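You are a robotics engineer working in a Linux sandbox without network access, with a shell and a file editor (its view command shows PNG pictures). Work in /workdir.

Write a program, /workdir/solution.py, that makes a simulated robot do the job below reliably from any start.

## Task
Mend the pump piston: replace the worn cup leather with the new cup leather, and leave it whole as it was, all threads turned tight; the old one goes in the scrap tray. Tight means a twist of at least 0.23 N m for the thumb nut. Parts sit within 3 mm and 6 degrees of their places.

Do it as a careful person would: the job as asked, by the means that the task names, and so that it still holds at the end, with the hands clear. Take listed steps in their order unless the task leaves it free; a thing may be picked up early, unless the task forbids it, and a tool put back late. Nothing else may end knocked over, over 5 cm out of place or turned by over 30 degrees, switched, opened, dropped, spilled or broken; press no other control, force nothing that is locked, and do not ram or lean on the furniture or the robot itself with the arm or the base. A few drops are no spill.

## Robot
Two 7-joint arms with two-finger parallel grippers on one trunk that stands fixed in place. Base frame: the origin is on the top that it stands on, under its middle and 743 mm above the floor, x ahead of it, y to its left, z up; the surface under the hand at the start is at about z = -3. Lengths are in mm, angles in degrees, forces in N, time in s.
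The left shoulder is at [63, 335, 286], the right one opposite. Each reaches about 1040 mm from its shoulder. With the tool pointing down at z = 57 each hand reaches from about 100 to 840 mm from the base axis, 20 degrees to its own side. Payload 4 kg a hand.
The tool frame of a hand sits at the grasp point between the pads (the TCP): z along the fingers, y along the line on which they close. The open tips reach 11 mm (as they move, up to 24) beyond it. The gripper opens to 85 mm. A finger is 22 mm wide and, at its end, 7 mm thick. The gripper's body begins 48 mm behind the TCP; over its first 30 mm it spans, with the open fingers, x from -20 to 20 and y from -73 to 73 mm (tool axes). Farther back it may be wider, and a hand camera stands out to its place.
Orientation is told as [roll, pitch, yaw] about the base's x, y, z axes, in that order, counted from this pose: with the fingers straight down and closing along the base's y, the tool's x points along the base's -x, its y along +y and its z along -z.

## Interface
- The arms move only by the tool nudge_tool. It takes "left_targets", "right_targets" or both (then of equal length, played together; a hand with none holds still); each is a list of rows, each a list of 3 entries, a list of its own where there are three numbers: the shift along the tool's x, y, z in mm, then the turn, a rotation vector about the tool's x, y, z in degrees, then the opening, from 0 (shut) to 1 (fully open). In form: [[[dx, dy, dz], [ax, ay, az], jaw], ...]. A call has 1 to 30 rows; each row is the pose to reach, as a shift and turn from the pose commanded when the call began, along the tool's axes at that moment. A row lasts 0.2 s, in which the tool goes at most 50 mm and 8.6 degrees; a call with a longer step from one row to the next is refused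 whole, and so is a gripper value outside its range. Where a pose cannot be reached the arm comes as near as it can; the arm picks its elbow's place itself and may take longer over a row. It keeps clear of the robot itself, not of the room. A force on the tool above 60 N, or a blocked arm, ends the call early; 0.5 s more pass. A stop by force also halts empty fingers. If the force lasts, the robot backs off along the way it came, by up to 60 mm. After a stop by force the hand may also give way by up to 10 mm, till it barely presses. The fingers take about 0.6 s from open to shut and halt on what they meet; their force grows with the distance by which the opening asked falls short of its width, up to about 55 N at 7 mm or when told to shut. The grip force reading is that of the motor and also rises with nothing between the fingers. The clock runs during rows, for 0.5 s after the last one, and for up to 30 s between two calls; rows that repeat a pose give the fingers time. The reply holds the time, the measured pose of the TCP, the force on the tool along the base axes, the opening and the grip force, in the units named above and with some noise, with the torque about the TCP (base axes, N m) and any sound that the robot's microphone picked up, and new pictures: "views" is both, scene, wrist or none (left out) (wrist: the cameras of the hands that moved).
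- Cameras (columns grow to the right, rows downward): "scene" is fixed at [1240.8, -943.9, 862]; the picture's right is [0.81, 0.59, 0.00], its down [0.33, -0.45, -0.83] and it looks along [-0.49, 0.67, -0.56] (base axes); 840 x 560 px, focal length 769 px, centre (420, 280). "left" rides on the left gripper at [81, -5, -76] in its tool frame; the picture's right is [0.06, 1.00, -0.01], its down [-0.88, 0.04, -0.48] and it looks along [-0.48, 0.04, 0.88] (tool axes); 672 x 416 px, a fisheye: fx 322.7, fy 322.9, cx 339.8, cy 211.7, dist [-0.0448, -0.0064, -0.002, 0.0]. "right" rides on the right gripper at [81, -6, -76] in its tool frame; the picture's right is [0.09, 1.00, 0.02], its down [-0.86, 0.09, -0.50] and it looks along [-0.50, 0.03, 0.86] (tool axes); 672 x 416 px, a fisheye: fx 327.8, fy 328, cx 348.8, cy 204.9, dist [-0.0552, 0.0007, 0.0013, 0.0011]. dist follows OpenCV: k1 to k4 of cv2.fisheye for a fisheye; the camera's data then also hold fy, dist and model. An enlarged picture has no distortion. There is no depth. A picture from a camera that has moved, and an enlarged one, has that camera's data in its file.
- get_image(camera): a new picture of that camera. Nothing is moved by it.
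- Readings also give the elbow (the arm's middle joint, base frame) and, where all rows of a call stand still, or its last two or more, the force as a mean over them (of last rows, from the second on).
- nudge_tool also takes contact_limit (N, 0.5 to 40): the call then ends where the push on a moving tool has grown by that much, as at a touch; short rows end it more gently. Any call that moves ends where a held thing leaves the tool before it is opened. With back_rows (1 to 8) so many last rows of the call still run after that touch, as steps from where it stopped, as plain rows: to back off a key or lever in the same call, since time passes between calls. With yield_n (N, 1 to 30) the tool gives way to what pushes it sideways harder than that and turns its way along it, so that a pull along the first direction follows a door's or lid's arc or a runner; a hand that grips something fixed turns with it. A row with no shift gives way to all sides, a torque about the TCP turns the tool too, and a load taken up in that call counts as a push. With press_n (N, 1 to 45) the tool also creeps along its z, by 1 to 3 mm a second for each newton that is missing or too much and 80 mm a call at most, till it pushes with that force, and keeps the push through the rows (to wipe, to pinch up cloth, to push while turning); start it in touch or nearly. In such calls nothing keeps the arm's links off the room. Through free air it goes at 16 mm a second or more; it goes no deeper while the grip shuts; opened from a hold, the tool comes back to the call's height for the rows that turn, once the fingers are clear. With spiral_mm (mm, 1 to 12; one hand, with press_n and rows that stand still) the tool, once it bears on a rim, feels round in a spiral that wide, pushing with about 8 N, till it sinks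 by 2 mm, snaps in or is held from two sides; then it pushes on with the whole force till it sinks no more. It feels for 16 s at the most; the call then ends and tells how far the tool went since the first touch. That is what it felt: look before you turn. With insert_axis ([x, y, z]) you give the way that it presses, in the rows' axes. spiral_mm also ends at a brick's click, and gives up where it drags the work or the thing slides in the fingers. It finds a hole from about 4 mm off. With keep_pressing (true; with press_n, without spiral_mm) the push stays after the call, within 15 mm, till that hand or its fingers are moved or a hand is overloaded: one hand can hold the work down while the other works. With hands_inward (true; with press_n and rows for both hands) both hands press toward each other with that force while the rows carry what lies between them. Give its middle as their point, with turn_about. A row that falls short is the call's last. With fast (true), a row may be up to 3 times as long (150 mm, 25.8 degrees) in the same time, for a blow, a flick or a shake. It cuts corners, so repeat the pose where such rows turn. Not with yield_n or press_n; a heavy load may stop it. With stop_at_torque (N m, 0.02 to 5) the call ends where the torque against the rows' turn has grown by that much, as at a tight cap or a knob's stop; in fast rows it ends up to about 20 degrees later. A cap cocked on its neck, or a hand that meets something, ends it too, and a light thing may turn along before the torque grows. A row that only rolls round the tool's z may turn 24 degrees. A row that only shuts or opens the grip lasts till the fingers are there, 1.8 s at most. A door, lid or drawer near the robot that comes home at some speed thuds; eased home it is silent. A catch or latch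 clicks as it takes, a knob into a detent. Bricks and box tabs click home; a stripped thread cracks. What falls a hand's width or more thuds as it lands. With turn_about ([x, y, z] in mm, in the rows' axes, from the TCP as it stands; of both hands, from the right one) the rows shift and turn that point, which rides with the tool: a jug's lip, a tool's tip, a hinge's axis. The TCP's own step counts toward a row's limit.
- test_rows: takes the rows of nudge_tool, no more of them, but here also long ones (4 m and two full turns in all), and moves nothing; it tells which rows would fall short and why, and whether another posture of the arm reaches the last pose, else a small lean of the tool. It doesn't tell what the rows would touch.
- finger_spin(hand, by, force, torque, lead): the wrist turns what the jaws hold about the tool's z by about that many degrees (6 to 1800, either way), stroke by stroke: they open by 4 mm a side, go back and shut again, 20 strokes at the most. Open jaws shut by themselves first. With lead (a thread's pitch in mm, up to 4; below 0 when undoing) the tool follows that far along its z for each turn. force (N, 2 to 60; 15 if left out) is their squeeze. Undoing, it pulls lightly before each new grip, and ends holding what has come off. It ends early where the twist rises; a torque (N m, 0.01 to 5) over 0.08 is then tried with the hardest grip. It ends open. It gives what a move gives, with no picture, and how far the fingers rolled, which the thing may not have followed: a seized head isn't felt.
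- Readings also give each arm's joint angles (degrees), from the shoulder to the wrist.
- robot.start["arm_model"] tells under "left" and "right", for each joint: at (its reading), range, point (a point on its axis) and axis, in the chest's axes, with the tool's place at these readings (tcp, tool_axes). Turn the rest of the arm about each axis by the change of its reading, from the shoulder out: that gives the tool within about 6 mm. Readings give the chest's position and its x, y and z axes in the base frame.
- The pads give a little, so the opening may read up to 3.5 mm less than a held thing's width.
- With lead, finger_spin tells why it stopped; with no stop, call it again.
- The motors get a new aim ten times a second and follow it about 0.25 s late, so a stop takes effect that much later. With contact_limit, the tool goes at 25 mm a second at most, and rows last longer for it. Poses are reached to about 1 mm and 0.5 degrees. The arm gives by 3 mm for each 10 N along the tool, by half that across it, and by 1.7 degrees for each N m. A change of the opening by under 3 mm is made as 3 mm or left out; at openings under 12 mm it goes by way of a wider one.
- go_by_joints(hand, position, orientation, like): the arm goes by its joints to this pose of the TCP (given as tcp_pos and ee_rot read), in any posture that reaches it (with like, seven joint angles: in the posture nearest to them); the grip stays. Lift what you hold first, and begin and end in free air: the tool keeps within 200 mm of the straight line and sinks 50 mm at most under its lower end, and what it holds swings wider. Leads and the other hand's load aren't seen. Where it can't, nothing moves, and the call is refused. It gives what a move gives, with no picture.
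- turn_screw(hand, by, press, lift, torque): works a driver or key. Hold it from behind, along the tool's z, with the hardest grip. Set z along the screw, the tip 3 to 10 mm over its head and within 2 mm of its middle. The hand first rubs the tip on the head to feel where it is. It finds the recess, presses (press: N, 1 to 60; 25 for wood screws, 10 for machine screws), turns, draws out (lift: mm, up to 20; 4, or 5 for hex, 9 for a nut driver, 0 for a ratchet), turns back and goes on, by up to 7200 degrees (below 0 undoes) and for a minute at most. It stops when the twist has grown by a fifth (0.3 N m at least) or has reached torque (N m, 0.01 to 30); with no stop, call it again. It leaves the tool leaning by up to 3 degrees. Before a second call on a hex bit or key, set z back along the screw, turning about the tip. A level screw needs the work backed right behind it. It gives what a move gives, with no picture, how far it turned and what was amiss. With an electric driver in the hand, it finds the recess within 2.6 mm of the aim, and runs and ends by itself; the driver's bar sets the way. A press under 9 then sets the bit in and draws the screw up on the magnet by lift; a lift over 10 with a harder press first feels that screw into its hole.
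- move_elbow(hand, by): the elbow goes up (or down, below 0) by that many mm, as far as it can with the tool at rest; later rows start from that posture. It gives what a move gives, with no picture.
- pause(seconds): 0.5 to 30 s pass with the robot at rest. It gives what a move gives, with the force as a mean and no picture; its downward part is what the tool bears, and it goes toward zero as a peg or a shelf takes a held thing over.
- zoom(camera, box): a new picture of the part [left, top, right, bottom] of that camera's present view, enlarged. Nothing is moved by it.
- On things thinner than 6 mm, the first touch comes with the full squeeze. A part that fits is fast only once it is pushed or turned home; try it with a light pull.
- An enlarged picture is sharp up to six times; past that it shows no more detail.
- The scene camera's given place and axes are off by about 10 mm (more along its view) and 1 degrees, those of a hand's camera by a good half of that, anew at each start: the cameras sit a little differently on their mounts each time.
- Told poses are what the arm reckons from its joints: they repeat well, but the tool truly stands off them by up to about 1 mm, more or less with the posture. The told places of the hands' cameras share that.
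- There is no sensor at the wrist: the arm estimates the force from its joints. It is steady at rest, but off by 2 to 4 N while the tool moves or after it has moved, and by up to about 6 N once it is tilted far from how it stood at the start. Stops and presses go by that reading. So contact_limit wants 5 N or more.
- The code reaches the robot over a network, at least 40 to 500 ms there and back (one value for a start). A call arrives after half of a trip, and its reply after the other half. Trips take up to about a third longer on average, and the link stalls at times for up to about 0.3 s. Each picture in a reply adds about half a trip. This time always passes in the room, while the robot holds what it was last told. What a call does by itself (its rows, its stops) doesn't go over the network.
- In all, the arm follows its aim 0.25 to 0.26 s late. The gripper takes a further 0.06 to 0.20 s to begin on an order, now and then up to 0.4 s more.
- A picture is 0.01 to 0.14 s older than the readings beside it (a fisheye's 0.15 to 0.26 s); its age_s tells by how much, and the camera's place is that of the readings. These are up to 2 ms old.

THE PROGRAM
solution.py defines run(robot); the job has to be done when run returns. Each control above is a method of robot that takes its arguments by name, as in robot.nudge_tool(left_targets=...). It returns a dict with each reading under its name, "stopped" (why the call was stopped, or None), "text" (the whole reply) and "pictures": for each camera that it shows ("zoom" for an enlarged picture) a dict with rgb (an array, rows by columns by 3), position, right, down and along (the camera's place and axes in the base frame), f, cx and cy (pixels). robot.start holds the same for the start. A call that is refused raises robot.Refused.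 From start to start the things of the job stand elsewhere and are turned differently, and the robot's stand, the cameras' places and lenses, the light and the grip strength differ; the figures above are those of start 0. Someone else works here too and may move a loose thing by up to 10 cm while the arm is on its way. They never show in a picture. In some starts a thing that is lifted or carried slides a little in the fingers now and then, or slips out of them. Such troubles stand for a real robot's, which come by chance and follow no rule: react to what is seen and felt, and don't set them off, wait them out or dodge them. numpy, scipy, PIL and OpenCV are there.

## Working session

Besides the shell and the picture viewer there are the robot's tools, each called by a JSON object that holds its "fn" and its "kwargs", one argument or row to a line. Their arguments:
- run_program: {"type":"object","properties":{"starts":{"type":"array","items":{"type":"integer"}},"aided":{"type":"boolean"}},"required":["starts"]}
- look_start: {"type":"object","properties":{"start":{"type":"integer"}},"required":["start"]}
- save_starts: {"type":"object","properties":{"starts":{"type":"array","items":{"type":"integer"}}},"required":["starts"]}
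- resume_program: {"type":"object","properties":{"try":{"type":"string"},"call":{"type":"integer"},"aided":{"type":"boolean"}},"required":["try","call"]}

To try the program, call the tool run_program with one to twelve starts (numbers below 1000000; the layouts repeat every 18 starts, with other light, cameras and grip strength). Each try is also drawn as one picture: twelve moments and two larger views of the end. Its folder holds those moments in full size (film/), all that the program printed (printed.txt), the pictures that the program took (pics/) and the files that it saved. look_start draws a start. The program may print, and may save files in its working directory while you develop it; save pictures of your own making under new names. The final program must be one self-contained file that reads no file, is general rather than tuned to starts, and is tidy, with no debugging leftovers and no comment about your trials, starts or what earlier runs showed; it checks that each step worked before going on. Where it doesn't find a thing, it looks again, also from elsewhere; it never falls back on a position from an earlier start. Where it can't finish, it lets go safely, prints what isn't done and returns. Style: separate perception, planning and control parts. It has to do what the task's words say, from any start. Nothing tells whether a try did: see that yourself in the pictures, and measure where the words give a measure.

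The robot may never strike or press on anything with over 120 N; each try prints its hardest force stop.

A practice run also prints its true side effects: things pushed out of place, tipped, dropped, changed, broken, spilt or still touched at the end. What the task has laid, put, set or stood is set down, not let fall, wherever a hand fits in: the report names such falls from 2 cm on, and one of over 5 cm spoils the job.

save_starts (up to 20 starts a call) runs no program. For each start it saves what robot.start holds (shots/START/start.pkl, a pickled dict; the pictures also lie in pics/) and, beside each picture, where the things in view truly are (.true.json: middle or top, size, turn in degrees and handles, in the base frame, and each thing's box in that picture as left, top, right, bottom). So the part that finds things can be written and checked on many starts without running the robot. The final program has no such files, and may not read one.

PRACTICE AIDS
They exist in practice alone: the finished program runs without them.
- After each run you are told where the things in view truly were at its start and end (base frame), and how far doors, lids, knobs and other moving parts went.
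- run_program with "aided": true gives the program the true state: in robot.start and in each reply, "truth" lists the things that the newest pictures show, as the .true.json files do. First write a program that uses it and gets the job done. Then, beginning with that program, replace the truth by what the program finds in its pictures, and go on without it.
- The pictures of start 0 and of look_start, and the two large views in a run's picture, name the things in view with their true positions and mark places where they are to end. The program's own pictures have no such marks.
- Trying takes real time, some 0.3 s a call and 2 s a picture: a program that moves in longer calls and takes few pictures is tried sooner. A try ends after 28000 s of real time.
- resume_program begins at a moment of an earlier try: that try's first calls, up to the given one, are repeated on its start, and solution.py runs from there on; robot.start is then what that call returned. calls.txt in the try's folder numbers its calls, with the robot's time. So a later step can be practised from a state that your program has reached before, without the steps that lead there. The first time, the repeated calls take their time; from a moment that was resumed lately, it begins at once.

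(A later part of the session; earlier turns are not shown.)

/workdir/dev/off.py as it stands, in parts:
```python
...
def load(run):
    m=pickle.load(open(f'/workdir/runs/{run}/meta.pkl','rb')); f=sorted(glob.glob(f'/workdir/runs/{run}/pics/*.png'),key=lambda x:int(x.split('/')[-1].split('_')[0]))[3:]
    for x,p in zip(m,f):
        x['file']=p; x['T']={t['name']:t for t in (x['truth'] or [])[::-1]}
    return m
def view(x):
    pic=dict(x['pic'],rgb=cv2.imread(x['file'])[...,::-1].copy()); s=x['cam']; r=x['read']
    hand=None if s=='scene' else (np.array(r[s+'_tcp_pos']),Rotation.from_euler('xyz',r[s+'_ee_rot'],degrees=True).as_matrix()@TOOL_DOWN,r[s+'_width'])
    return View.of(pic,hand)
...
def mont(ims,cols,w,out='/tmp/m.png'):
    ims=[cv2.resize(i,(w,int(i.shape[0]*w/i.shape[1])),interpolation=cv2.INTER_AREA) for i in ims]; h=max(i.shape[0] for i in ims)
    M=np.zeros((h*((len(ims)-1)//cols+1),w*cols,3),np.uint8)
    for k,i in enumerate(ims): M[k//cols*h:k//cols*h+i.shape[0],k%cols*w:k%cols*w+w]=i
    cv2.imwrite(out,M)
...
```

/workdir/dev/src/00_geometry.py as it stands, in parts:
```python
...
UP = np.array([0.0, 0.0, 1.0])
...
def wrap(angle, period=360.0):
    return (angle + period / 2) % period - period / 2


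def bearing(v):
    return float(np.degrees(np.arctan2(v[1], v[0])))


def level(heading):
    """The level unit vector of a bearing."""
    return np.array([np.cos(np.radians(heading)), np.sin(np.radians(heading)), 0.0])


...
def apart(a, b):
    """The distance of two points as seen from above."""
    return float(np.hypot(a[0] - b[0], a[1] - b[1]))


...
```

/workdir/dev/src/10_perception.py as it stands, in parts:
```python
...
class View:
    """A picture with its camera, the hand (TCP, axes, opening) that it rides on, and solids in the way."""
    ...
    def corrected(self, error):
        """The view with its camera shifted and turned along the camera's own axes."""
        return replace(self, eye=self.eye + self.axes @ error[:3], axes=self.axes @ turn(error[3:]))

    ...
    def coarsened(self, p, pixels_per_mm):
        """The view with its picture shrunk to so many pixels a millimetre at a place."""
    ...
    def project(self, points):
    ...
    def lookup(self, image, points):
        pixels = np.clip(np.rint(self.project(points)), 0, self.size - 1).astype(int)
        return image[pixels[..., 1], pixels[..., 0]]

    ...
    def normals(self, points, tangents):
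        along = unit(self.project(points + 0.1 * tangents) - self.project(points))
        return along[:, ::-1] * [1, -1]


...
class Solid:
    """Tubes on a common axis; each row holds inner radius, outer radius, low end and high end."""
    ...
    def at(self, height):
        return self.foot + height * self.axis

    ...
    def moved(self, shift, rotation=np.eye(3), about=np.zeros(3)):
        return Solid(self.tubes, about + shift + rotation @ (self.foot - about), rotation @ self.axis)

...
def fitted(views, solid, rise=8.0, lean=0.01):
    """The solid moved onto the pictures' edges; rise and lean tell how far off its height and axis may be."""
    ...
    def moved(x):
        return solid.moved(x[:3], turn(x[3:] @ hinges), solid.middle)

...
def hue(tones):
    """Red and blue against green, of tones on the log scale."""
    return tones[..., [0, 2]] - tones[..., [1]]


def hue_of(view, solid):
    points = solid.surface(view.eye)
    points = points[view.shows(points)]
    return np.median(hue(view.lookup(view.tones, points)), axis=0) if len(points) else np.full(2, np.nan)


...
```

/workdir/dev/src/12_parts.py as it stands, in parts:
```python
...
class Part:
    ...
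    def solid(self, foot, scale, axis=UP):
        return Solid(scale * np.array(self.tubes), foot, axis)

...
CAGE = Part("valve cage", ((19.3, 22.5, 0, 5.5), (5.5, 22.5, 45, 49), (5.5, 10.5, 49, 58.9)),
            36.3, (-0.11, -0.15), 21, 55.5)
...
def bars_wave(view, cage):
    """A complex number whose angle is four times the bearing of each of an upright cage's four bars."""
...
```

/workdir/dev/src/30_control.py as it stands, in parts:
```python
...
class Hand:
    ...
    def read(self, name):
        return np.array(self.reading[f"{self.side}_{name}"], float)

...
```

```bash
cd /workdir && cat dev/src/10_perception.py; cat dev/spy.py 2>/dev/null | head -80; cat dev/mk.sh
```

```text
# ======================================================================================
# Perception
# ======================================================================================

@dataclass(frozen=True, eq=False)
class View:
    """A picture with its camera, the hand (TCP, axes, opening) that it rides on, and solids in the way."""
    picture: dict
    eye: np.ndarray
    axes: np.ndarray
    hand: tuple = None
    cover: tuple = ()

    @staticmethod
    def of(picture, hand=None):
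        axes = np.column_stack([picture[name] for name in ("right", "down", "along")])
        return View(picture, np.array(picture["position"], float), axes, hand)

    def corrected(self, error):
        """The view with its camera shifted and turned along the camera's own axes."""
        return replace(self, eye=self.eye + self.axes @ error[:3], axes=self.axes @ turn(error[3:]))

    def past(self, *solids):
        """The view, with these solids known to hide what is behind them."""
        return replace(self, cover=solids)

    def coarsened(self, p, pixels_per_mm):
        """The view with its picture shrunk to so many pixels a millimetre at a place."""
        lens, by = self.picture, pixels_per_mm / self.pixels_per_mm(p)
        if by >= 1:
            return self
        rgb = cv2.resize(lens["rgb"], None, fx=by, fy=by, interpolation=cv2.INTER_AREA)
        return replace(self, picture=dict(lens, rgb=rgb, f=by * lens["f"], fy=by * lens.get("fy", lens["f"]),
                                          cx=by * (lens["cx"] + 0.5) - 0.5, cy=by * (lens["cy"] + 0.5) - 0.5))

    def project(self, points):
        lens, q = self.picture, (points - self.eye) @ self.axes
        if lens.get("model") == "fisheye":
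            off = np.hypot(q[..., 0], q[..., 1]) + 1e-9
            angle = np.minimum(np.arctan2(off, q[..., 2]), 1.6)
            gain = angle * np.polyval([*lens["dist"][::-1], 1], angle ** 2) / off
        else:
            gain = 1 / np.maximum(q[..., 2], 1.0)
        return q[..., :2] * gain[..., None] * [lens["f"], lens.get("fy", lens["f"])] + [lens["cx"], lens["cy"]]

    def pixels_per_mm(self, p):
        return self.picture["f"] / np.linalg.norm(p - self.eye)

    @property
    def size(self):
        return np.array(self.picture["rgb"].shape[1::-1])

    def shows(self, points):
        """Which points lie in the picture, and neither behind the fingers nor behind its cover."""
        pixels = self.project(points)
        shown = ((pixels > 2) & (pixels < self.size - 3)).all(-1)
        for solid in self.cover:
            shown &= ~solid.hides(points, self.eye)
        if self.hand is not None:
            p, axes, opening = self.hand
            eye, ways = (self.eye - p) @ axes, (points - self.eye) @ axes + 1e-9
            for box in finger_boxes(opening):
                ends = (box - eye) / ways[..., None, :]
                shown &= ends.min(-2).max(-1) > np.minimum(ends.max(-2).min(-1), 1)
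        return shown

    def lookup(self, image, points):
        pixels = np.clip(np.rint(self.project(points)), 0, self.size - 1).astype(int)
        return image[pixels[..., 1], pixels[..., 0]]

    @cached_property
    def tones(self):
        """The picture on a log scale, on which contrast does not hang on the light."""
        return cv2.GaussianBlur(np.log(np.float32(self.picture["rgb"]) + 12), (0, 0), 1.0)

    @cached_property
    def edges(self):
        """Per pixel a complex number: its size tells how clear an edge is, its angle is twice the edge normal's."""
        slope = cv2.Scharr(self.tones, -1, 1, 0) / 32 + 1j * cv2.Scharr(self.tones, -1, 0, 1) / 32
        power = (np.abs(slope) ** 2).sum(-1)
        return (slope ** 2).sum(-1) / (power + 4 * np.median(power) + 2e-4)

    def normals(self, points, tangents):
        along = unit(self.project(points + 0.1 * tangents) - self.project(points))
        return along[:, ::-1] * [1, -1]


@dataclass(frozen=True, eq=False)
class Solid:
    """Tubes on a common axis; each row holds inner radius, outer radius, low end and high end."""
    tubes: np.ndarray
    foot: np.ndarray
    axis: np.ndarray

    @property
    def radius(self):
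        return self.tubes[:, 1].max()

    @property
    def height(self):
        return self.tubes[:, 3].max()

    def at(self, height):
        return self.foot + height * self.axis

    @property
    def middle(self):
        return self.at((self.tubes[:, 2].min() + self.height) / 2)

    @property
    def lean(self):
        return angle_between(self.axis, UP)

    @property
    def lowest(self):
        return self.foot[2] + (self.tubes[:, 2:] * self.axis[2] - self.tubes[:, [1]] * np.hypot(*self.axis[:2])).min()

    def resting(self, p):
        """The solid with its middle over a point and its lowest point at that height."""
        return self.moved(p - at_height(self.middle, self.lowest))

    def moved(self, shift, rotation=np.eye(3), about=np.zeros(3)):
        return Solid(self.tubes, about + shift + rotation @ (self.foot - about), rotation @ self.axis)

    def outline(self, eye, spacing, silhouette=False):
        """Points and tangents of the rims and flanks seen from a place: all, or those against the background."""
        first, second = across(self.axis)
        to_eye = np.array([first, second]) @ (eye - self.foot)
        points, tangents = [], []
        for inner, outer, low, high in self.tubes:
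            for radius, height in itertools.product((inner, outer), (low, high)):
                angles = np.linspace(0, 2 * np.pi, int(2 * np.pi * radius / spacing), endpoint=False)
                spokes = np.outer(np.cos(angles), first) + np.outer(np.sin(angles), second)
                points.append(self.at(height) + radius * spokes)
                tangents.append(np.cross(self.axis, spokes))
            if np.linalg.norm(to_eye) > 1.3 * outer:
                heights = np.arange(low + spacing / 2, high, spacing)
                for side in (-1, 1):
                    angle = np.radians(bearing(to_eye)) + side * np.arccos(outer / np.linalg.norm(to_eye))
                    points.append(self.at(heights[:, None]) + outer * (np.cos(angle) * first + np.sin(angle) * second))
                    tangents.append(np.tile(self.axis, (len(heights), 1)))
        points, tangents = np.vstack(points), np.vstack(tangents)
        seen = ~self.hides(points + silhouette * (points - eye), eye)
        return points[seen], tangents[seen]

    def surface(self, eye):
        """Points spread over the faces that can be seen from a place."""
        first, second = across(self.axis)
        points = []
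        for (inner, outer, low, high), share in itertools.product(self.tubes, (0.3, 0.8)):
            ring = inner + share * (outer - inner)
            for radius, height, width in ((ring, low, outer - inner), (ring, high, outer - inner),
                                          (outer, low + share * (high - low), high - low)):
                angles = np.linspace(0, 2 * np.pi, int(radius * width / 8), endpoint=False)[:, None]
                points.append(self.at(height) + radius * (np.cos(angles) * first + np.sin(angles) * second))
        points = np.vstack(points)
        return points[~self.hides(points, eye)]

    def hides(self, points, eye, skin=0.15):
        frame = np.array([*across(self.axis), self.axis])
        start, way = (points - self.foot) @ frame.T, (eye - points) @ frame.T + 1e-9
        nearest = -(start[:, :2] * way[:, :2]).sum(1) / (way[:, :2] ** 2).sum(1)
        hidden = np.zeros(len(points), bool)
        for inner, outer, low, high in self.tubes:
            ends = np.sort(np.clip((np.array([[low + skin], [high - skin]]) - start[:, 2]) / way[:, 2], 0, 1), 0)
            shares = np.vstack([ends, np.clip(nearest, *ends)])
            radii = np.linalg.norm(start[:, :2] + shares[..., None] * way[:, :2], axis=-1)
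            hidden |= (ends[1] > ends[0]) & (radii.min(0) < outer - skin) & (radii.max(0) > inner + skin)
        return hidden


def shown_outline(view, solid, spacing, silhouette=False):
    """The outline's points that a view shows, their normals in the picture, and their share."""
    points, tangents = solid.outline(view.eye, spacing, silhouette)
    shown = view.shows(points)
    return points[shown], view.normals(points[shown], tangents[shown]), shown.mean()


def agreement(view, solid, shifts=np.zeros((1, 3)), spacing=1.0, silhouette=False):
    """How well the picture's edges follow the solid's outline, from 0 to 1, for each shift."""
    points, normals, share = shown_outline(view, solid, spacing, silhouette)
    if share < 0.4:
        return np.zeros(len(shifts))
    found = view.lookup(view.edges, points + shifts[:, None])
    return (found * (normals[:, 0] - 1j * normals[:, 1]) ** 2).real.mean(1)


def nearest_edges(view, pixels, normals, reach):
    """How far along its normal the likeliest edge lies from each pixel, and how clear it is."""
    steps = np.arange(-2 * reach, 2 * reach + 0.1, 0.25)
    track = np.float32(pixels[:, None] + steps[:, None] * normals[:, None])
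    profile = cv2.remap(view.tones, track, None, cv2.INTER_CUBIC, borderMode=cv2.BORDER_REPLICATE)
    slope = np.linalg.norm(ndimage.gaussian_filter1d(profile, 2, axis=1, order=1, mode="nearest"), axis=2) / 0.25
    crest = slope >= ndimage.maximum_filter1d(slope, 7, axis=1)
    merit = crest * slope ** 2 / (slope ** 2 + 0.04 ** 2) * np.exp(-0.5 * (steps / reach) ** 2)
    return steps[merit.argmax(1)], merit.max(1)


def edge_misfit(view, solid, reach):
    """Pair the outline with edges within reach; gives the misfit as a function of view and solid."""
    points, normals, _ = shown_outline(view, solid, 1.0)
    if len(points) < 10:
        return lambda *_: np.zeros(0)
    reach = max(reach * view.pixels_per_mm(solid.middle), 1.2)
    pixels = view.project(points)
    gaps, clarity = nearest_edges(view, pixels, normals, reach)

    def misfit(new_view, new):
        rotation = turn(np.degrees(np.cross(solid.axis, new.axis)))
        moved = new.foot + new.radius / solid.radius * (points - solid.foot) @ rotation.T
        miss = (((new_view.project(moved) - pixels) * normals).sum(1) - gaps) / (0.3 * reach)
        return np.sign(miss) * np.sqrt(0.2 * clarity * np.log1p(miss ** 2))

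    return misfit


def adjusted(build, x, spread):
    """The numbers x for which the (view, solid) pairs of build(x) lie best on the pictures' edges."""
    first = x
    for reach in (1.5, 1.1, 0.8, 0.5, 0.4):
        misfits = [edge_misfit(view, solid, reach) for view, solid in build(x)]
        x = least_squares(lambda x: np.concatenate([(x - first) / spread] + [
            misfit(*pair) for misfit, pair in zip(misfits, build(x))]), x, max_nfev=8).x
    return x


def fitted(views, solid, rise=8.0, lean=0.01):
    """The solid moved onto the pictures' edges; rise and lean tell how far off its height and axis may be."""
    hinges = np.array(across(solid.axis))

    def moved(x):
        return solid.moved(x[:3], turn(x[3:] @ hinges), solid.middle)

    return moved(adjusted(lambda x: [(view, moved(x)) for view in views], np.zeros(5), np.array([8, 8, rise, lean, lean])))


def clearness(view, solid, silhouette=False):
    """How clearly the picture shows the solid just there, from 0 to 1."""
    return float(agreement(view.coarsened(solid.middle, 3.0), solid, silhouette=silhouette)[0])


def evidence(views, solid, share):
    """How clearly pictures show a solid, by its silhouette and for a share by all its edges."""
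    return float(np.mean([(1 - share) * clearness(view, solid, True) + share * clearness(view, solid) for view in views]))


def span(reach, step):
    return step * np.arange(-int(reach / step), int(reach / step) + 1)


def best_apart(places, scores, count, gap):
    """The indices of the best places that keep a gap between them."""
    scores, chosen = scores.astype(float), []
    while len(chosen) < count and scores.max() > 0:
        chosen.append(scores.argmax())
        scores[np.linalg.norm(places - places[chosen[-1]], axis=1) < gap] = 0
    return chosen


def located(view, solid, reach, rise, lean=0.01):
    """The solid where the picture shows it best, within reach sideways and rise in height."""
    sight = solid.middle - view.eye
    slant = sight / max(abs(sight[2]), 0.3 * np.linalg.norm(sight))
    sideways = np.array([(x, y, 0) for x in span(reach, 1.0) for y in span(reach, 1.0)])
    depths = span(rise, 0.8 * np.linalg.norm(sight) / solid.radius / np.linalg.norm(slant))
    shifts = np.vstack([sideways + depth * slant for depth in depths])
    scores = agreement(view.coarsened(solid.middle, 1.5), solid, shifts, 3.0)
    tries = [fitted([view], solid.moved(shifts[k]), rise, lean) for k in best_apart(shifts, scores, 3, 2.5)]
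    return max(tries or [solid], key=lambda found: clearness(view, found))


def lying(views, solid, side, spots, reach):
    """The solid in the pose, of all that rest within reach of some spots, that pictures show best.

    Poses in which it can lie by itself, on a face or at the lean of its side, are favoured.
    """
    coarse = [view.coarsened(spots[0], 1.0) for view in views]

    def best_first(axes, spots, reach):
        shifts = np.array(list(itertools.product(span(reach, 1.5), span(reach, 1.5), [0])))
        found = []
        for axis, spot in itertools.product(axes, spots):
            guess = replace(solid, axis=axis).resting(spot)
            scores = sum(agreement(view, guess, shifts, 3.0, True) for view in coarse)
            found.append((scores.max(), guess.moved(shifts[scores.argmax()])))
        return [guess for _, guess in sorted(found, key=lambda one: -one[0])]

    guesses = best_first([np.cos(lean) * UP + np.sin(lean) * level(heading) for lean in np.linspace(0, np.pi, 11)
                          for heading in np.linspace(0, 360, int(24 * np.sin(lean)) + 1, endpoint=False)], spots, reach)
    tries = [fitted(views, guess, 2) for guess in guesses if abs(guess.axis[2]) > 0.99]
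    nods = np.array(list(itertools.product(span(0.1, 0.1), repeat=2)))
    for guess in guesses[:10]:
        axes = unit(guess.axis + nods @ np.array(across(guess.axis)))
        tries.append(fitted(views, best_first(axes, [at_height(guess.middle, guess.lowest)], 5)[0], 4, 10))
    rests = np.array([0, side, 180])
    return max(tries, key=lambda found: evidence(views, found, 0.55) + 0.05 * (np.abs(rests - found.lean).min() < 6))


def hue(tones):
    """Red and blue against green, of tones on the log scale."""
    return tones[..., [0, 2]] - tones[..., [1]]


def hue_of(view, solid):
    points = solid.surface(view.eye)
    points = points[view.shows(points)]
    return np.median(hue(view.lookup(view.tones, points)), axis=0) if len(points) else np.full(2, np.nan)


def scanned(view, solid, reach, tile=60.0):
    """Level shifts of the solid, up to reach, and how well the picture agrees with each."""
    shifts, scores = [np.zeros((1, 3))], [np.zeros(1)]
    for corner in itertools.product(span(reach + tile / 2, tile), span(reach + tile / 2, tile), [0]):
        there = solid.moved(np.array(corner))
        grain = view.pixels_per_mm(there.middle)
        if view.shows(there.middle[None])[0] and grain * there.radius > 8:
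            steps = span(tile / 2, 1.2 / grain)
            within = np.array(list(itertools.product(steps, steps, [0])))
            shifts.append(corner + within)
            scores.append(agreement(view, there, within, 3.0))
    return np.vstack(shifts), np.concatenate(scores)


import pickle,time
np.set_printoptions(precision=1,suppress=True,linewidth=200)
SKIP=('clock','chest','_tcp_pos','_ee_rot','_force','_mean force','_wrist_torque','_width','_grip_force','_joint angles','_elbow','joints allow','head pan','stopped')
class Spy:
    def __init__(s,robot):
        s.r=robot; s.start=robot.start; s.Refused=robot.Refused; s.T={t['name']:t for t in robot.start.get('truth') or []}; s.meta=[]; s.tag=''; s.last=robot.start; s.t0=time.time(); s.n=0; s.keep('start',robot.start)
    def keep(s,name,r):
        with open('replies.pkl','ab') as f: pickle.dump((name,dict(r,pictures={c:{k:v for k,v in p.items() if k!='rgb'} for c,p in (r.get('pictures') or {}).items()})),f)
    def __getattr__(s,name):
        def f(**kw):
            s.n+=1
            try: r=getattr(s.r,name)(**kw)
            except s.Refused as e: s.keep(name,dict(refused=str(e))); raise
            s.keep(name,r)
            for t in r.get('truth') or []: s.T.setdefault(t['name'],{}).update(t)
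            if 'clock' in r and 'left_width' in r and name not in('get_image','zoom'):
                s.last=r
                side=kw.get('hand') or ('left' if 'left_targets' in kw else 'right'); g=lambda k:r.get(side+'_'+k)
                extra=[l for l in r['text'].split('\n') if not any(k in l.split(':')[0] for k in SKIP)]
                print(' ',name[:6],r['clock'],int(time.time()-s.t0),side[0],g('tcp_pos'),g('ee_rot'),'F',g('mean force') or g('force'),'T',g('wrist_torque')[2],'w',g('width'),g('grip_force'),'j',np.round(g('joint angles')).astype(int).tolist(),(r['stopped'] or '')[:110],extra or '')
            for c,p in (r.get('pictures') or {}).items():
                s.meta.append(dict(tag=s.tag,cam=kw.get('camera',c),kind=c,pic={k:v for k,v in p.items() if k!='rgb'},truth=r.get('truth'),read={k:v for k,v in s.last.items() if 'tcp' in k or 'rot' in k or 'width' in k}))
                pickle.dump(s.meta,open('meta.pkl','wb'))
            return r
        return f
#!/bin/bash
cd /workdir; cat dev/src/*.py dev/spy.py "$@" > solution.py; python -c "import runpy;runpy.run_path('solution.py')['run']"
```

```bash
cd /workdir && cat > dev/bars.py <<'EOF'
exec(open('/workdir/dev/off.py').read())
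import os
D=[]
for run in sorted(os.listdir('runs')):
    if not run[:3] in ('025','020','021','022','019','018'): continue
    try: m=load(run)
    except Exception as e: continue
    txt=open(f'runs/{run}/printed.txt').read()
    import re
    s=re.search(r'#< survey \w+ Piston\(foot=array\(\[(.*?)\]\), scale=(?:np.float64\()?([\d.]+).*?\) \[(.*?)\]',txt,re.S)
    if not s: print('no survey',run); continue
    scale=float(s.group(2)); err=np.array(s.group(3).split(),float)
    for x in m:
        if x['tag'] in('look_at valve cage','seen_on_rod valve cage','check_load valve cage') and 'valve cage' in x['T'] and x['kind']=='zoom':
            t=x['T']['valve cage']
            if t['tilt']>2: continue
            v=view(x).corrected(err); c=CAGE.solid(np.zeros(3),scale); c=c.moved(np.array(t['centre'])-c.middle)
            c=fitted([v],c,2)
            D.append((run,x['tag'],x['file'],v,c,t['yaw']))
            w=bars_wave(v,c)
            print(run,x['tag'][:8],'err %.1f'%wrap(np.angle(w,deg=True)/4-t['yaw']-45,90),'mag %.2f'%abs(w),'rel %.0f'%wrap(t['yaw']+45-bearing(v.eye-c.foot),90))
pickle.dump([(r,t,f,(v.picture,v.eye,v.axes,v.hand),(c.tubes,c.foot,c.axis),y) for r,t,f,v,c,y in D],open('/tmp/bars.pkl','wb'))
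EOF
python dev/bars.py 2>&1 | tail -90
```

```text
no survey 018_start13
no survey 018_start15
no survey 019_start12
no survey 019_start2
no survey 019_start3
no survey 019_start6
no survey 019_start7
no survey 020_start2
021_start2 check_lo err 0.7 mag 0.84 rel 25
021_start2 seen_on_ err 2.7 mag 0.78 rel 28
021_start7 check_lo err -1.4 mag 0.80 rel -31
021_start7 seen_on_ err 2.1 mag 0.80 rel 20
022_start9 seen_on_ err 2.5 mag 0.80 rel 28
025_start18 look_at  err 0.9 mag 0.89 rel 16
025_start18 check_lo err 0.3 mag 0.89 rel 16
025_start18 seen_on_ err 0.9 mag 0.83 rel 24
025_start19 look_at  err -42.6 mag 1.00 rel -3
025_start19 check_lo err 0.2 mag 0.89 rel -3
025_start19 seen_on_ err -3.0 mag 0.79 rel -35
025_start20 look_at  err 0.3 mag 0.87 rel 20
025_start20 check_lo err -0.1 mag 0.87 rel 22
025_start20 seen_on_ err 2.9 mag 0.79 rel 24
025_start21 look_at  err -3.5 mag 0.80 rel -26
025_start21 check_lo err 6.4 mag 0.58 rel -25
025_start21 seen_on_ err 1.0 mag 0.89 rel 5
025_start22 look_at  err 1.9 mag 0.91 rel -9
025_start22 look_at  err -0.7 mag 0.90 rel -9
025_start22 check_lo err 0.4 mag 0.88 rel -9
025_start22 seen_on_ err -0.3 mag 0.88 rel 15
025_start23 look_at  err -0.0 mag 0.90 rel 8
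025_start23 check_lo err -0.7 mag 0.89 rel 8
025_start23 seen_on_ err 0.5 mag 0.88 rel 13
025_start24 look_at  err 3.1 mag 0.79 rel 27
025_start24 check_lo err 2.3 mag 0.85 rel 26
025_start24 seen_on_ err 1.2 mag 0.76 rel 7
025_start26 look_at  err 1.7 mag 0.68 rel 33
025_start26 check_lo err 1.9 mag 0.80 rel 34
025_start26 seen_on_ err 0.5 mag 0.83 rel 15
025_start27 look_at  err 1.0 mag 0.88 rel 20
025_start27 check_lo err -0.1 mag 0.88 rel 20
025_start27 seen_on_ err 2.8 mag 0.79 rel 28
025_start29 look_at  err 2.1 mag 0.80 rel 30
025_start29 check_lo err 1.6 mag 0.80 rel 31
025_start29 seen_on_ err -0.5 mag 0.89 rel 13
025_start30 look_at  err 1.5 mag 0.76 rel 7
025_start30 check_lo err -0.2 mag 0.90 rel 7
025_start30 seen_on_ err 1.8 mag 0.80 rel 18
025_start31 look_at  err 3.3 mag 0.62 rel 11
025_start31 check_lo err -0.1 mag 0.90 rel 10
025_start31 seen_on_ err 2.5 mag 0.79 rel 31
```

```bash
cd /workdir && cat > dev/bars2.py <<'EOF'
exec(open('/workdir/dev/off.py').read())
D=[(r,t,f,View(*v),Solid(*c),y) for r,t,f,v,c,y in pickle.load(open('/tmp/bars.pkl','rb'))]
EOF
cat > /tmp/a.py <<'EOF'
exec(open('/workdir/dev/bars2.py').read())
ims=[]
for r,t,f,v,c,y in D:
    if t.startswith('look_at') and r[-2:] in('19','31','30','26') or (t.startswith('check') and r[-2:] in ('21','19')) or (t.startswith('seen') and r[-2:] in ('24','19')):
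        im=v.picture['rgb'][...,::-1].copy()
        angles = bearing(v.eye - c.foot) + np.arange(-45, 45,3)
        for a in angles:
            for s in (.25,.55):
                q=v.project(c.at(s*c.height)+.94*c.radius*level(a)); cv2.circle(im,tuple(np.int32(q)),1,(255,255,0),-1)
        cv2.putText(im,r[-2:]+t[:6],(5,25),0,.8,(0,0,255),2); ims.append(im)
mont(ims,4,400)
EOF
python /tmp/a.py
```

```text
(no output)
```

View /tmp/m.png

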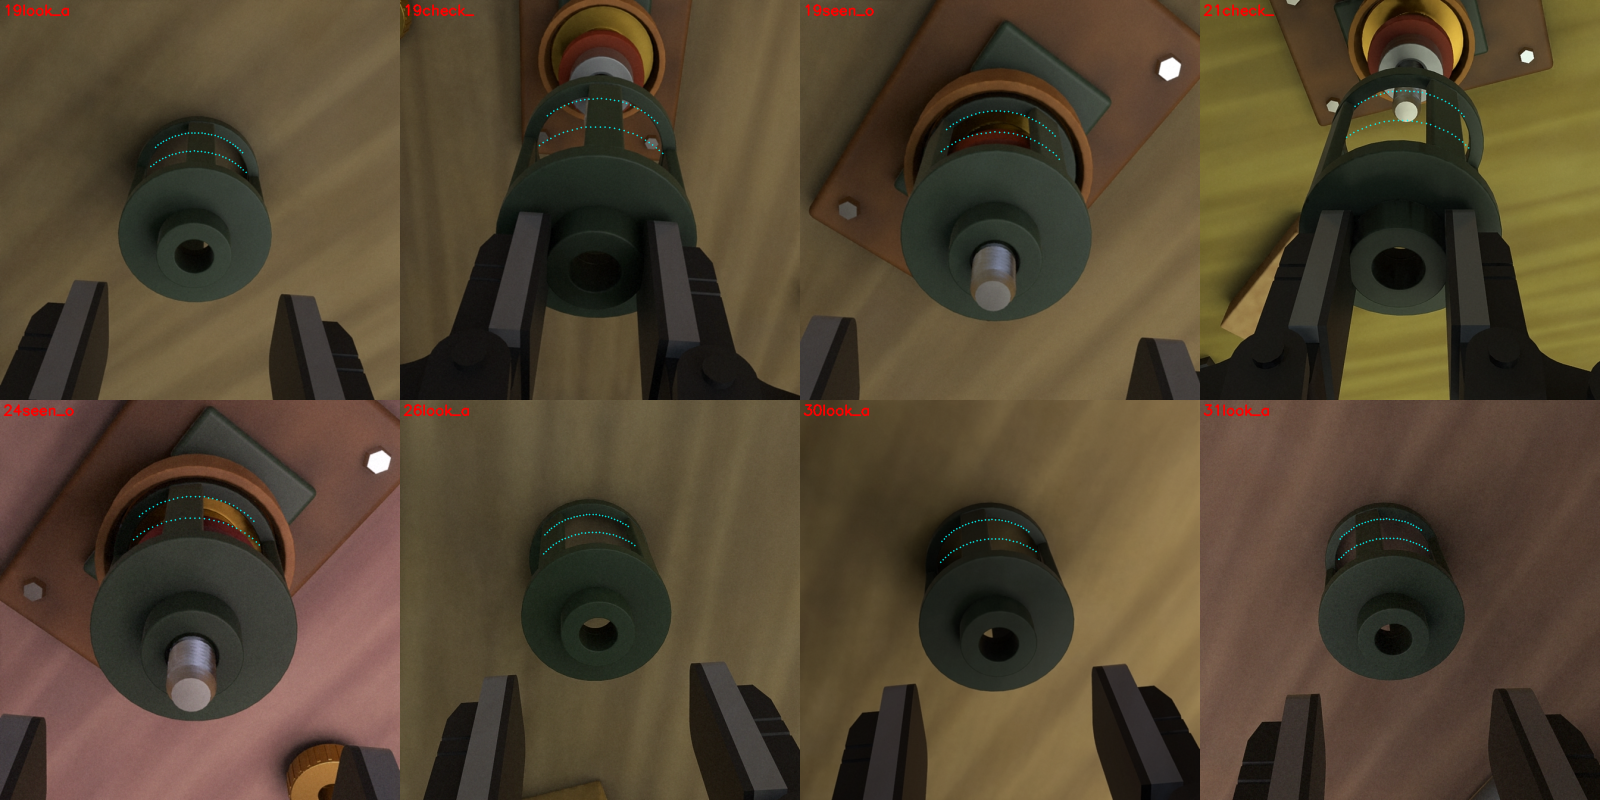

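```bash
cd /workdir && cat > /tmp/a.py <<'EOF'
exec(open('/workdir/dev/bars2.py').read())
def unl(view,cage,half=45,lo=.25,hi=.55):
    angles = bearing(view.eye - cage.foot) + np.arange(-half, half)
    wall = np.array([[cage.at(share * cage.height) + 0.94 * cage.radius * level(angle)
                      for share in np.linspace(lo, hi, 8)] for angle in angles])
    return angles,np.linalg.norm(hue(view.lookup(view.tones, wall)) - hue_of(view, cage), axis=2).mean(1)
def rank(view,cage,n):
    a,u=unl(view,cage); return np.exp(4j*np.radians(a[np.argsort(u)[:n]])).mean()
def soft(view,cage):
    a,u=unl(view,cage); return (np.exp(4j*np.radians(a))*np.maximum(np.median(u)-u,0)).sum()/np.maximum(np.median(u)-u,0).sum()
def edge(view,cage,hw,rad):
    b=bearing(view.eye-cage.foot); A=np.arange(-60,60,.5); v=view.coarsened(cage.middle,5.0); E=[]
    for a in A:
        pts=cage.at(np.linspace(.15,.55,12)[:,None]*cage.height)+rad*cage.radius*level(a+b)
        n=v.normals(pts,np.tile(UP,(12,1))); E.append((v.lookup(v.edges,pts)*(n[:,0]-1j*n[:,1])**2).real.mean())
    E=np.array(E); C=np.arange(-45,45,.5)
    s=np.interp(C-hw,A,E)+np.interp(C+hw,A,E)
    return np.exp(4j*np.radians(b+C[s.argmax()]))*s.max()/2
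for name,fn in [('old',bars_wave),('rank20',lambda v,c:rank(v,c,20)),('rank28',lambda v,c:rank(v,c,28)),('soft',soft)]+[(f'edge{hw},{rad}',lambda v,c,hw=hw,rad=rad:edge(v,c,hw,rad)) for hw in (10,11,12,13) for rad in (.97,1.0)]:
    out={}
    for r,t,f,v,c,y in D:
        out.setdefault(t[:5],[]).append(wrap(np.angle(fn(v,c),deg=True)/4-y-45,90))
    print(name,' '.join(f'{k}: rms {np.sqrt(np.mean(np.square(e))):.1f} max {np.abs(e).max():.1f}' for k,e in out.items()))
EOF
python /tmp/a.py
```

```text
old check: rms 2.0 max 6.4 seen_: rms 1.9 max 3.0 look_: rms 12.0 max 42.6
rank20 check: rms 3.4 max 11.4 seen_: rms 2.7 max 7.9 look_: rms 1.8 max 3.8
rank28 check: rms 2.4 max 6.7 seen_: rms 2.1 max 5.5 look_: rms 2.4 max 4.7
soft check: rms 2.7 max 8.1 seen_: rms 3.4 max 4.1 look_: rms 3.5 max 6.5
edge10,0.97 check: rms 14.7 max 24.9 seen_: rms 12.2 max 22.4 look_: rms 14.3 max 22.3
edge10,1.0 check: rms 9.4 max 20.4 seen_: rms 7.5 max 21.0 look_: rms 10.0 max 21.6
edge11,0.97 check: rms 5.8 max 21.4 seen_: rms 1.0 max 2.0 look_: rms 6.2 max 22.2
edge11,1.0 check: rms 1.0 max 2.0 seen_: rms 0.7 max 1.7 look_: rms 6.1 max 21.6
edge12,0.97 check: rms 1.1 max 2.4 seen_: rms 1.4 max 2.5 look_: rms 10.4 max 22.8
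edge12,1.0 check: rms 11.9 max 22.8 seen_: rms 8.5 max 23.0 look_: rms 13.9 max 23.0
edge13,0.97 check: rms 14.3 max 24.3 seen_: rms 9.1 max 25.0 look_: rms 16.3 max 24.7
edge13,1.0 check: rms 17.6 max 24.3 seen_: rms 18.5 max 30.9 look_: rms 19.2 max 29.9
```

```bash
cd /workdir && sed -i "s/'check_load valve cage') and/'check_load valve cage','look_from_near ') and/; s/in ('025','020','021','022','019','018')/in ('025','021','022','023','024')/" dev/bars.py && python dev/bars.py > /tmp/b.txt; wc -l /tmp/b.txt; cat > /tmp/a.py <<'EOF'
exec(open('/workdir/dev/bars2.py').read())
def bb(view, cage, W=22, wt=1, ppm=5., sm=.7):
    view, angles = view.coarsened(cage.middle, ppm), bearing(view.eye - cage.foot) + np.arange(-60, 61)
    wall = np.array([cage.at(share*cage.height) + cage.radius*level(angle) for angle in angles for share in np.linspace(.2,.55,10)])
    normals = view.normals(wall, UP)
    edge = (view.lookup(view.edges, wall) * (normals[:,0]-1j*normals[:,1])**2).real.reshape(len(angles), -1).mean(1)
    unlike = np.linalg.norm(hue(view.lookup(view.tones, wall)) - hue_of(view, cage), axis=1).reshape(len(angles), -1).mean(1)
    alike = ndimage.uniform_filter1d(1.0*(unlike < np.median(unlike)),W+1)
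    scores = edge[:-W] + edge[W:] + wt*alike[W//2:-W//2 if W%2==0 else -(W//2+1)]
    return angles[scores.argmax()]+W/2,scores.max()
for kw in [{},dict(W=23),dict(wt=2),dict(ppm=3.),dict(ppm=3.,W=23),dict(ppm=3.,wt=2)]:
    out={}
    for r,t,f,v,c,y in D:
        if apart(v.eye,c.foot)<60: continue
        b,s=bb(v,c,**kw)
        out.setdefault(t[:7],[]).append(wrap(b-y-45,90))
        if abs(out[t[:7]][-1])>4: print('   ',r,t,out[t[:7]][-1],s)
    print(kw,' '.join(f'{k}: n {len(e)} rms {np.sqrt(np.mean(np.square(e))):.1f} max {np.abs(e).max():.1f}' for k,e in out.items()))
EOF
python /tmp/a.py
```

```text
167 /tmp/b.txt
    021_start2 seen_on_rod valve cage 21.216545220112522 2.561334495481714
    021_start7 seen_on_rod valve cage 28.8853924810537 2.2334639166890313
    022_start9 seen_on_rod valve cage 21.014911106520856 2.4320578732398923
    024_start5 look_from_near  -35.90477751218148 2.441591940388639
    025_start19 look_at valve cage -43.103965385962276 1.86270345598962
    025_start21 look_at valve cage -21.086928019495602 2.098244790945272
    025_start21 check_load valve cage -15.501605535045044 2.0606123835426997
    025_start22 look_at valve cage -40.20315443472896 1.5683999644881612
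    025_start24 look_at valve cage 22.07154202493726 2.4108896926674572
    025_start24 check_load valve cage 20.567267650712665 2.26992826143149
    025_start26 look_at valve cage 22.060055853209448 1.9026290860444814
    025_start27 seen_on_rod valve cage 20.77166431804723 2.3953452111260223
    025_start31 look_at valve cage 38.26864775249385 1.7242834636632753
{} look_fr: n 90 rms 3.9 max 35.9 check_l: n 15 rms 6.7 max 20.6 seen_on: n 16 rms 11.6 max 28.9 look_at: n 16 rms 19.9 max 43.1
    021_start13 look_from_near  4.252949663961374 2.5837935160762466
    021_start2 seen_on_rod valve cage 20.716545220112522 2.5680938463675105
    021_start7 seen_on_rod valve cage 28.3853924810537 2.2236722655596157
    022_start9 seen_on_rod valve cage 20.514911106520856 2.333042115220162
    023_start13 look_from_near  4.28235968014036 2.3676846172475
    024_start13 look_from_near  4.381064794720089 2.4672711412449084
    024_start5 look_from_near  28.36556706050419 1.9917775783393057
    025_start18 look_at valve cage 26.866289743395356 2.0559177794690227
    025_start19 look_at valve cage -44.603965385962276 1.9108291832343145
    025_start19 check_load valve cage -44.848877575377216 1.9461675201980708
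    025_start21 look_at valve cage -22.586928019495602 2.194172981535055
    025_start22 look_at valve cage -21.503877190574215 1.7052095809262935
    025_start24 look_at valve cage 21.57154202493726 2.5109071552509272
    025_start24 check_load valve cage 21.067267650712665 2.269949642123626
    025_start31 look_at valve cage 20.768647752493848 1.6639074929290414
{'W': 23} look_fr: n 90 rms 3.4 max 28.4 check_l: n 15 rms 12.9 max 44.8 seen_on: n 16 rms 10.3 max 28.4 look_at: n 16 rms 16.9 max 44.6
    021_start2 seen_on_rod valve cage 21.216545220112522 3.561334495481714
    021_start7 seen_on_rod valve cage 28.8853924810537 3.2334639166890313
    022_start9 seen_on_rod valve cage 21.014911106520856 3.4320578732398923
    024_start5 look_from_near  -35.90477751218148 3.441591940388639
    025_start18 look_at valve cage 26.366289743395356 2.871251204506641
    025_start19 look_at valve cage -43.103965385962276 2.86270345598962
    025_start20 seen_on_rod valve cage 20.83244476300635 3.1236814650499687
    025_start21 look_at valve cage -21.086928019495602 3.098244790945272
    025_start21 check_load valve cage -15.501605535045044 2.9301776009340044
    025_start21 seen_on_rod valve cage 35.54335976304313 3.116194943427778
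    025_start22 look_at valve cage -40.003877190574215 2.691016623778217
    025_start22 look_at valve cage -40.20315443472896 2.568399964488161
    025_start24 look_at valve cage 22.07154202493726 3.4108896926674572
    025_start26 look_at valve cage 22.060055853209448 2.859150825174916
    025_start27 seen_on_rod valve cage 20.77166431804723 3.3953452111260223
    025_start31 look_at valve cage 38.26864775249385 2.7242834636632756
    025_start31 seen_on_rod valve cage 18.463670035382762 2.9301983112108347
{'wt': 2} look_fr: n 90 rms 3.9 max 35.9 check_l: n 15 rms 4.1 max 15.5 seen_on: n 16 rms 16.2 max 35.5 look_at: n 16 rms 23.3 max 43.1
    021_start13 look_from_near  4.752949663961374 2.552896504615454
    021_start2 seen_on_rod valve cage 20.216545220112522 2.7592721248848946
    021_start7 seen_on_rod valve cage 27.8853924810537 2.4513326045217396
    022_start13 look_from_near  4.401463524842342 2.4370605936144125
    022_start9 seen_on_rod valve cage 20.014911106520856 2.539540966168085
    023_start13 look_from_near  -5.21764031985964 2.4496695955263617
    024_start13 look_from_near  -5.118935205279911 2.518057792828084
    024_start17 look_at valve cage -4.347570480562098 2.026576924481372
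    025_start18 look_at valve cage 33.366289743395356 2.3565820003647238
    025_start19 look_at valve cage 44.89603461403772 2.1689114914733443
    025_start20 seen_on_rod valve cage 21.83244476300635 2.521945036046207
    025_start21 look_at valve cage -22.086928019495602 2.3172723138201485
    025_start21 check_load valve cage -15.501605535045044 2.3290766158181166
    025_start22 look_at valve cage -22.003877190574215 1.9367198549269569
    025_start22 look_at valve cage -40.20315443472896 1.9873683897778929
    025_start24 look_from_near  29.801458960710903 2.18564311343629
    025_start24 look_at valve cage 21.07154202493726 2.7923761620285443
    025_start24 check_load valve cage 20.567267650712665 2.255772856704631
    025_start27 seen_on_rod valve cage 20.77166431804723 2.578702360982637
    025_start30 look_from_near  20.436361929011483 2.545668058115439
    025_start31 look_from_near  19.0779739128634 2.6542017028146945
    025_start31 look_from_near  30.303224494997608 2.2573534806552753
    025_start31 look_at valve cage 38.26864775249385 2.0509286702217593
    025_start31 seen_on_rod valve cage 18.463670035382762 2.6473475109070517
{'ppm': 3.0} look_fr: n 90 rms 5.6 max 30.3 check_l: n 15 rms 6.8 max 20.6 seen_on: n 16 rms 13.4 max 27.9 look_at: n 16 rms 21.9 max 44.9
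    021_start13 look_from_near  4.252949663961374 2.638987493551975
    021_start2 seen_on_rod valve cage 19.716545220112522 2.7607109625296378
    021_start7 seen_on_rod valve cage 28.3853924810537 2.4275681749882465
    023_start13 look_from_near  4.28235968014036 2.475252488780204
    024_start13 look_from_near  4.381064794720089 2.543342853485278
    024_start17 look_at valve cage -4.1453111275010315 2.3335978362999246
    025_start18 look_at valve cage 32.866289743395356 2.339474171417906
    025_start19 look_at valve cage -44.603965385962276 2.2121799029293028
    025_start19 check_load valve cage 44.151122424622784 2.0978221240157944
    025_start20 seen_on_rod valve cage 21.33244476300635 2.5421916793188406
    025_start21 look_at valve cage -22.586928019495602 2.4292293607162794
    025_start21 check_load valve cage -16.001605535045044 2.2696204369812203
    025_start22 look_at valve cage -22.503877190574215 2.0336135961626773
    025_start22 look_at valve cage -32.70315443472895 1.9611652386214518
    025_start24 look_at valve cage 21.57154202493726 2.7974450087934013
    025_start27 seen_on_rod valve cage 20.27166431804723 2.5560670680165076
    025_start30 look_from_near  20.936361929011483 2.555708527155789
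    025_start31 look_from_near  4.951622010982959 2.4021532545479203
    025_start31 look_at valve cage 37.76864775249385 2.088701738067732
    025_start31 seen_on_rod valve cage 17.963670035382762 2.5298194002784054
{'ppm': 3.0, 'W': 23} look_fr: n 90 rms 2.8 max 20.9 check_l: n 15 rms 12.2 max 44.2 seen_on: n 16 rms 12.2 max 28.4 look_at: n 16 rms 21.1 max 44.6
    021_start13 look_from_near  4.752949663961374 3.552896504615454
    021_start2 seen_on_rod valve cage 20.216545220112522 3.7592721248848946
    021_start7 seen_on_rod valve cage 27.8853924810537 3.4513326045217396
    022_start13 look_from_near  4.401463524842342 3.4370605936144125
    022_start9 seen_on_rod valve cage 20.014911106520856 3.539540966168085
    023_start13 look_from_near  -5.21764031985964 3.4496695955263617
    024_start13 look_from_near  -5.118935205279911 3.4745795319585184
    024_start17 look_at valve cage -4.347570480562098 2.7657073592639803
    025_start18 look_at valve cage 33.366289743395356 3.3565820003647238
    025_start19 look_at valve cage 44.89603461403772 3.1689114914733443
    025_start20 look_at valve cage 27.79573564418746 3.2751033117319075
    025_start20 seen_on_rod valve cage 21.83244476300635 3.521945036046207
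    025_start21 look_at valve cage -22.086928019495602 3.3172723138201485
    025_start21 check_load valve cage -15.501605535045044 3.155163572339856
    025_start21 seen_on_rod valve cage 43.54335976304313 3.160672618214077
    025_start22 look_at valve cage -39.003877190574215 2.880616646751945
    025_start22 look_at valve cage -40.20315443472896 2.9873683897778927
    025_start24 look_at valve cage 21.07154202493726 3.7923761620285443
    025_start27 seen_on_rod valve cage 20.77166431804723 3.578702360982637
    025_start30 look_from_near  20.436361929011483 3.458711536376309
    025_start30 look_at valve cage 41.56909001542289 3.2412836841639976
    025_start31 look_from_near  19.0779739128634 3.6542017028146945
    025_start31 look_from_near  30.303224494997608 3.1269186980465795
    025_start31 look_at valve cage 38.26864775249385 3.0509286702217593
    025_start31 seen_on_rod valve cage 18.463670035382762 3.6473475109070517
{'ppm': 3.0, 'wt': 2} look_fr: n 90 rms 4.6 max 30.3 check_l: n 15 rms 4.3 max 15.5 seen_on: n 16 rms 17.2 max 43.5 look_at: n 16 rms 26.4 max 44.9
```

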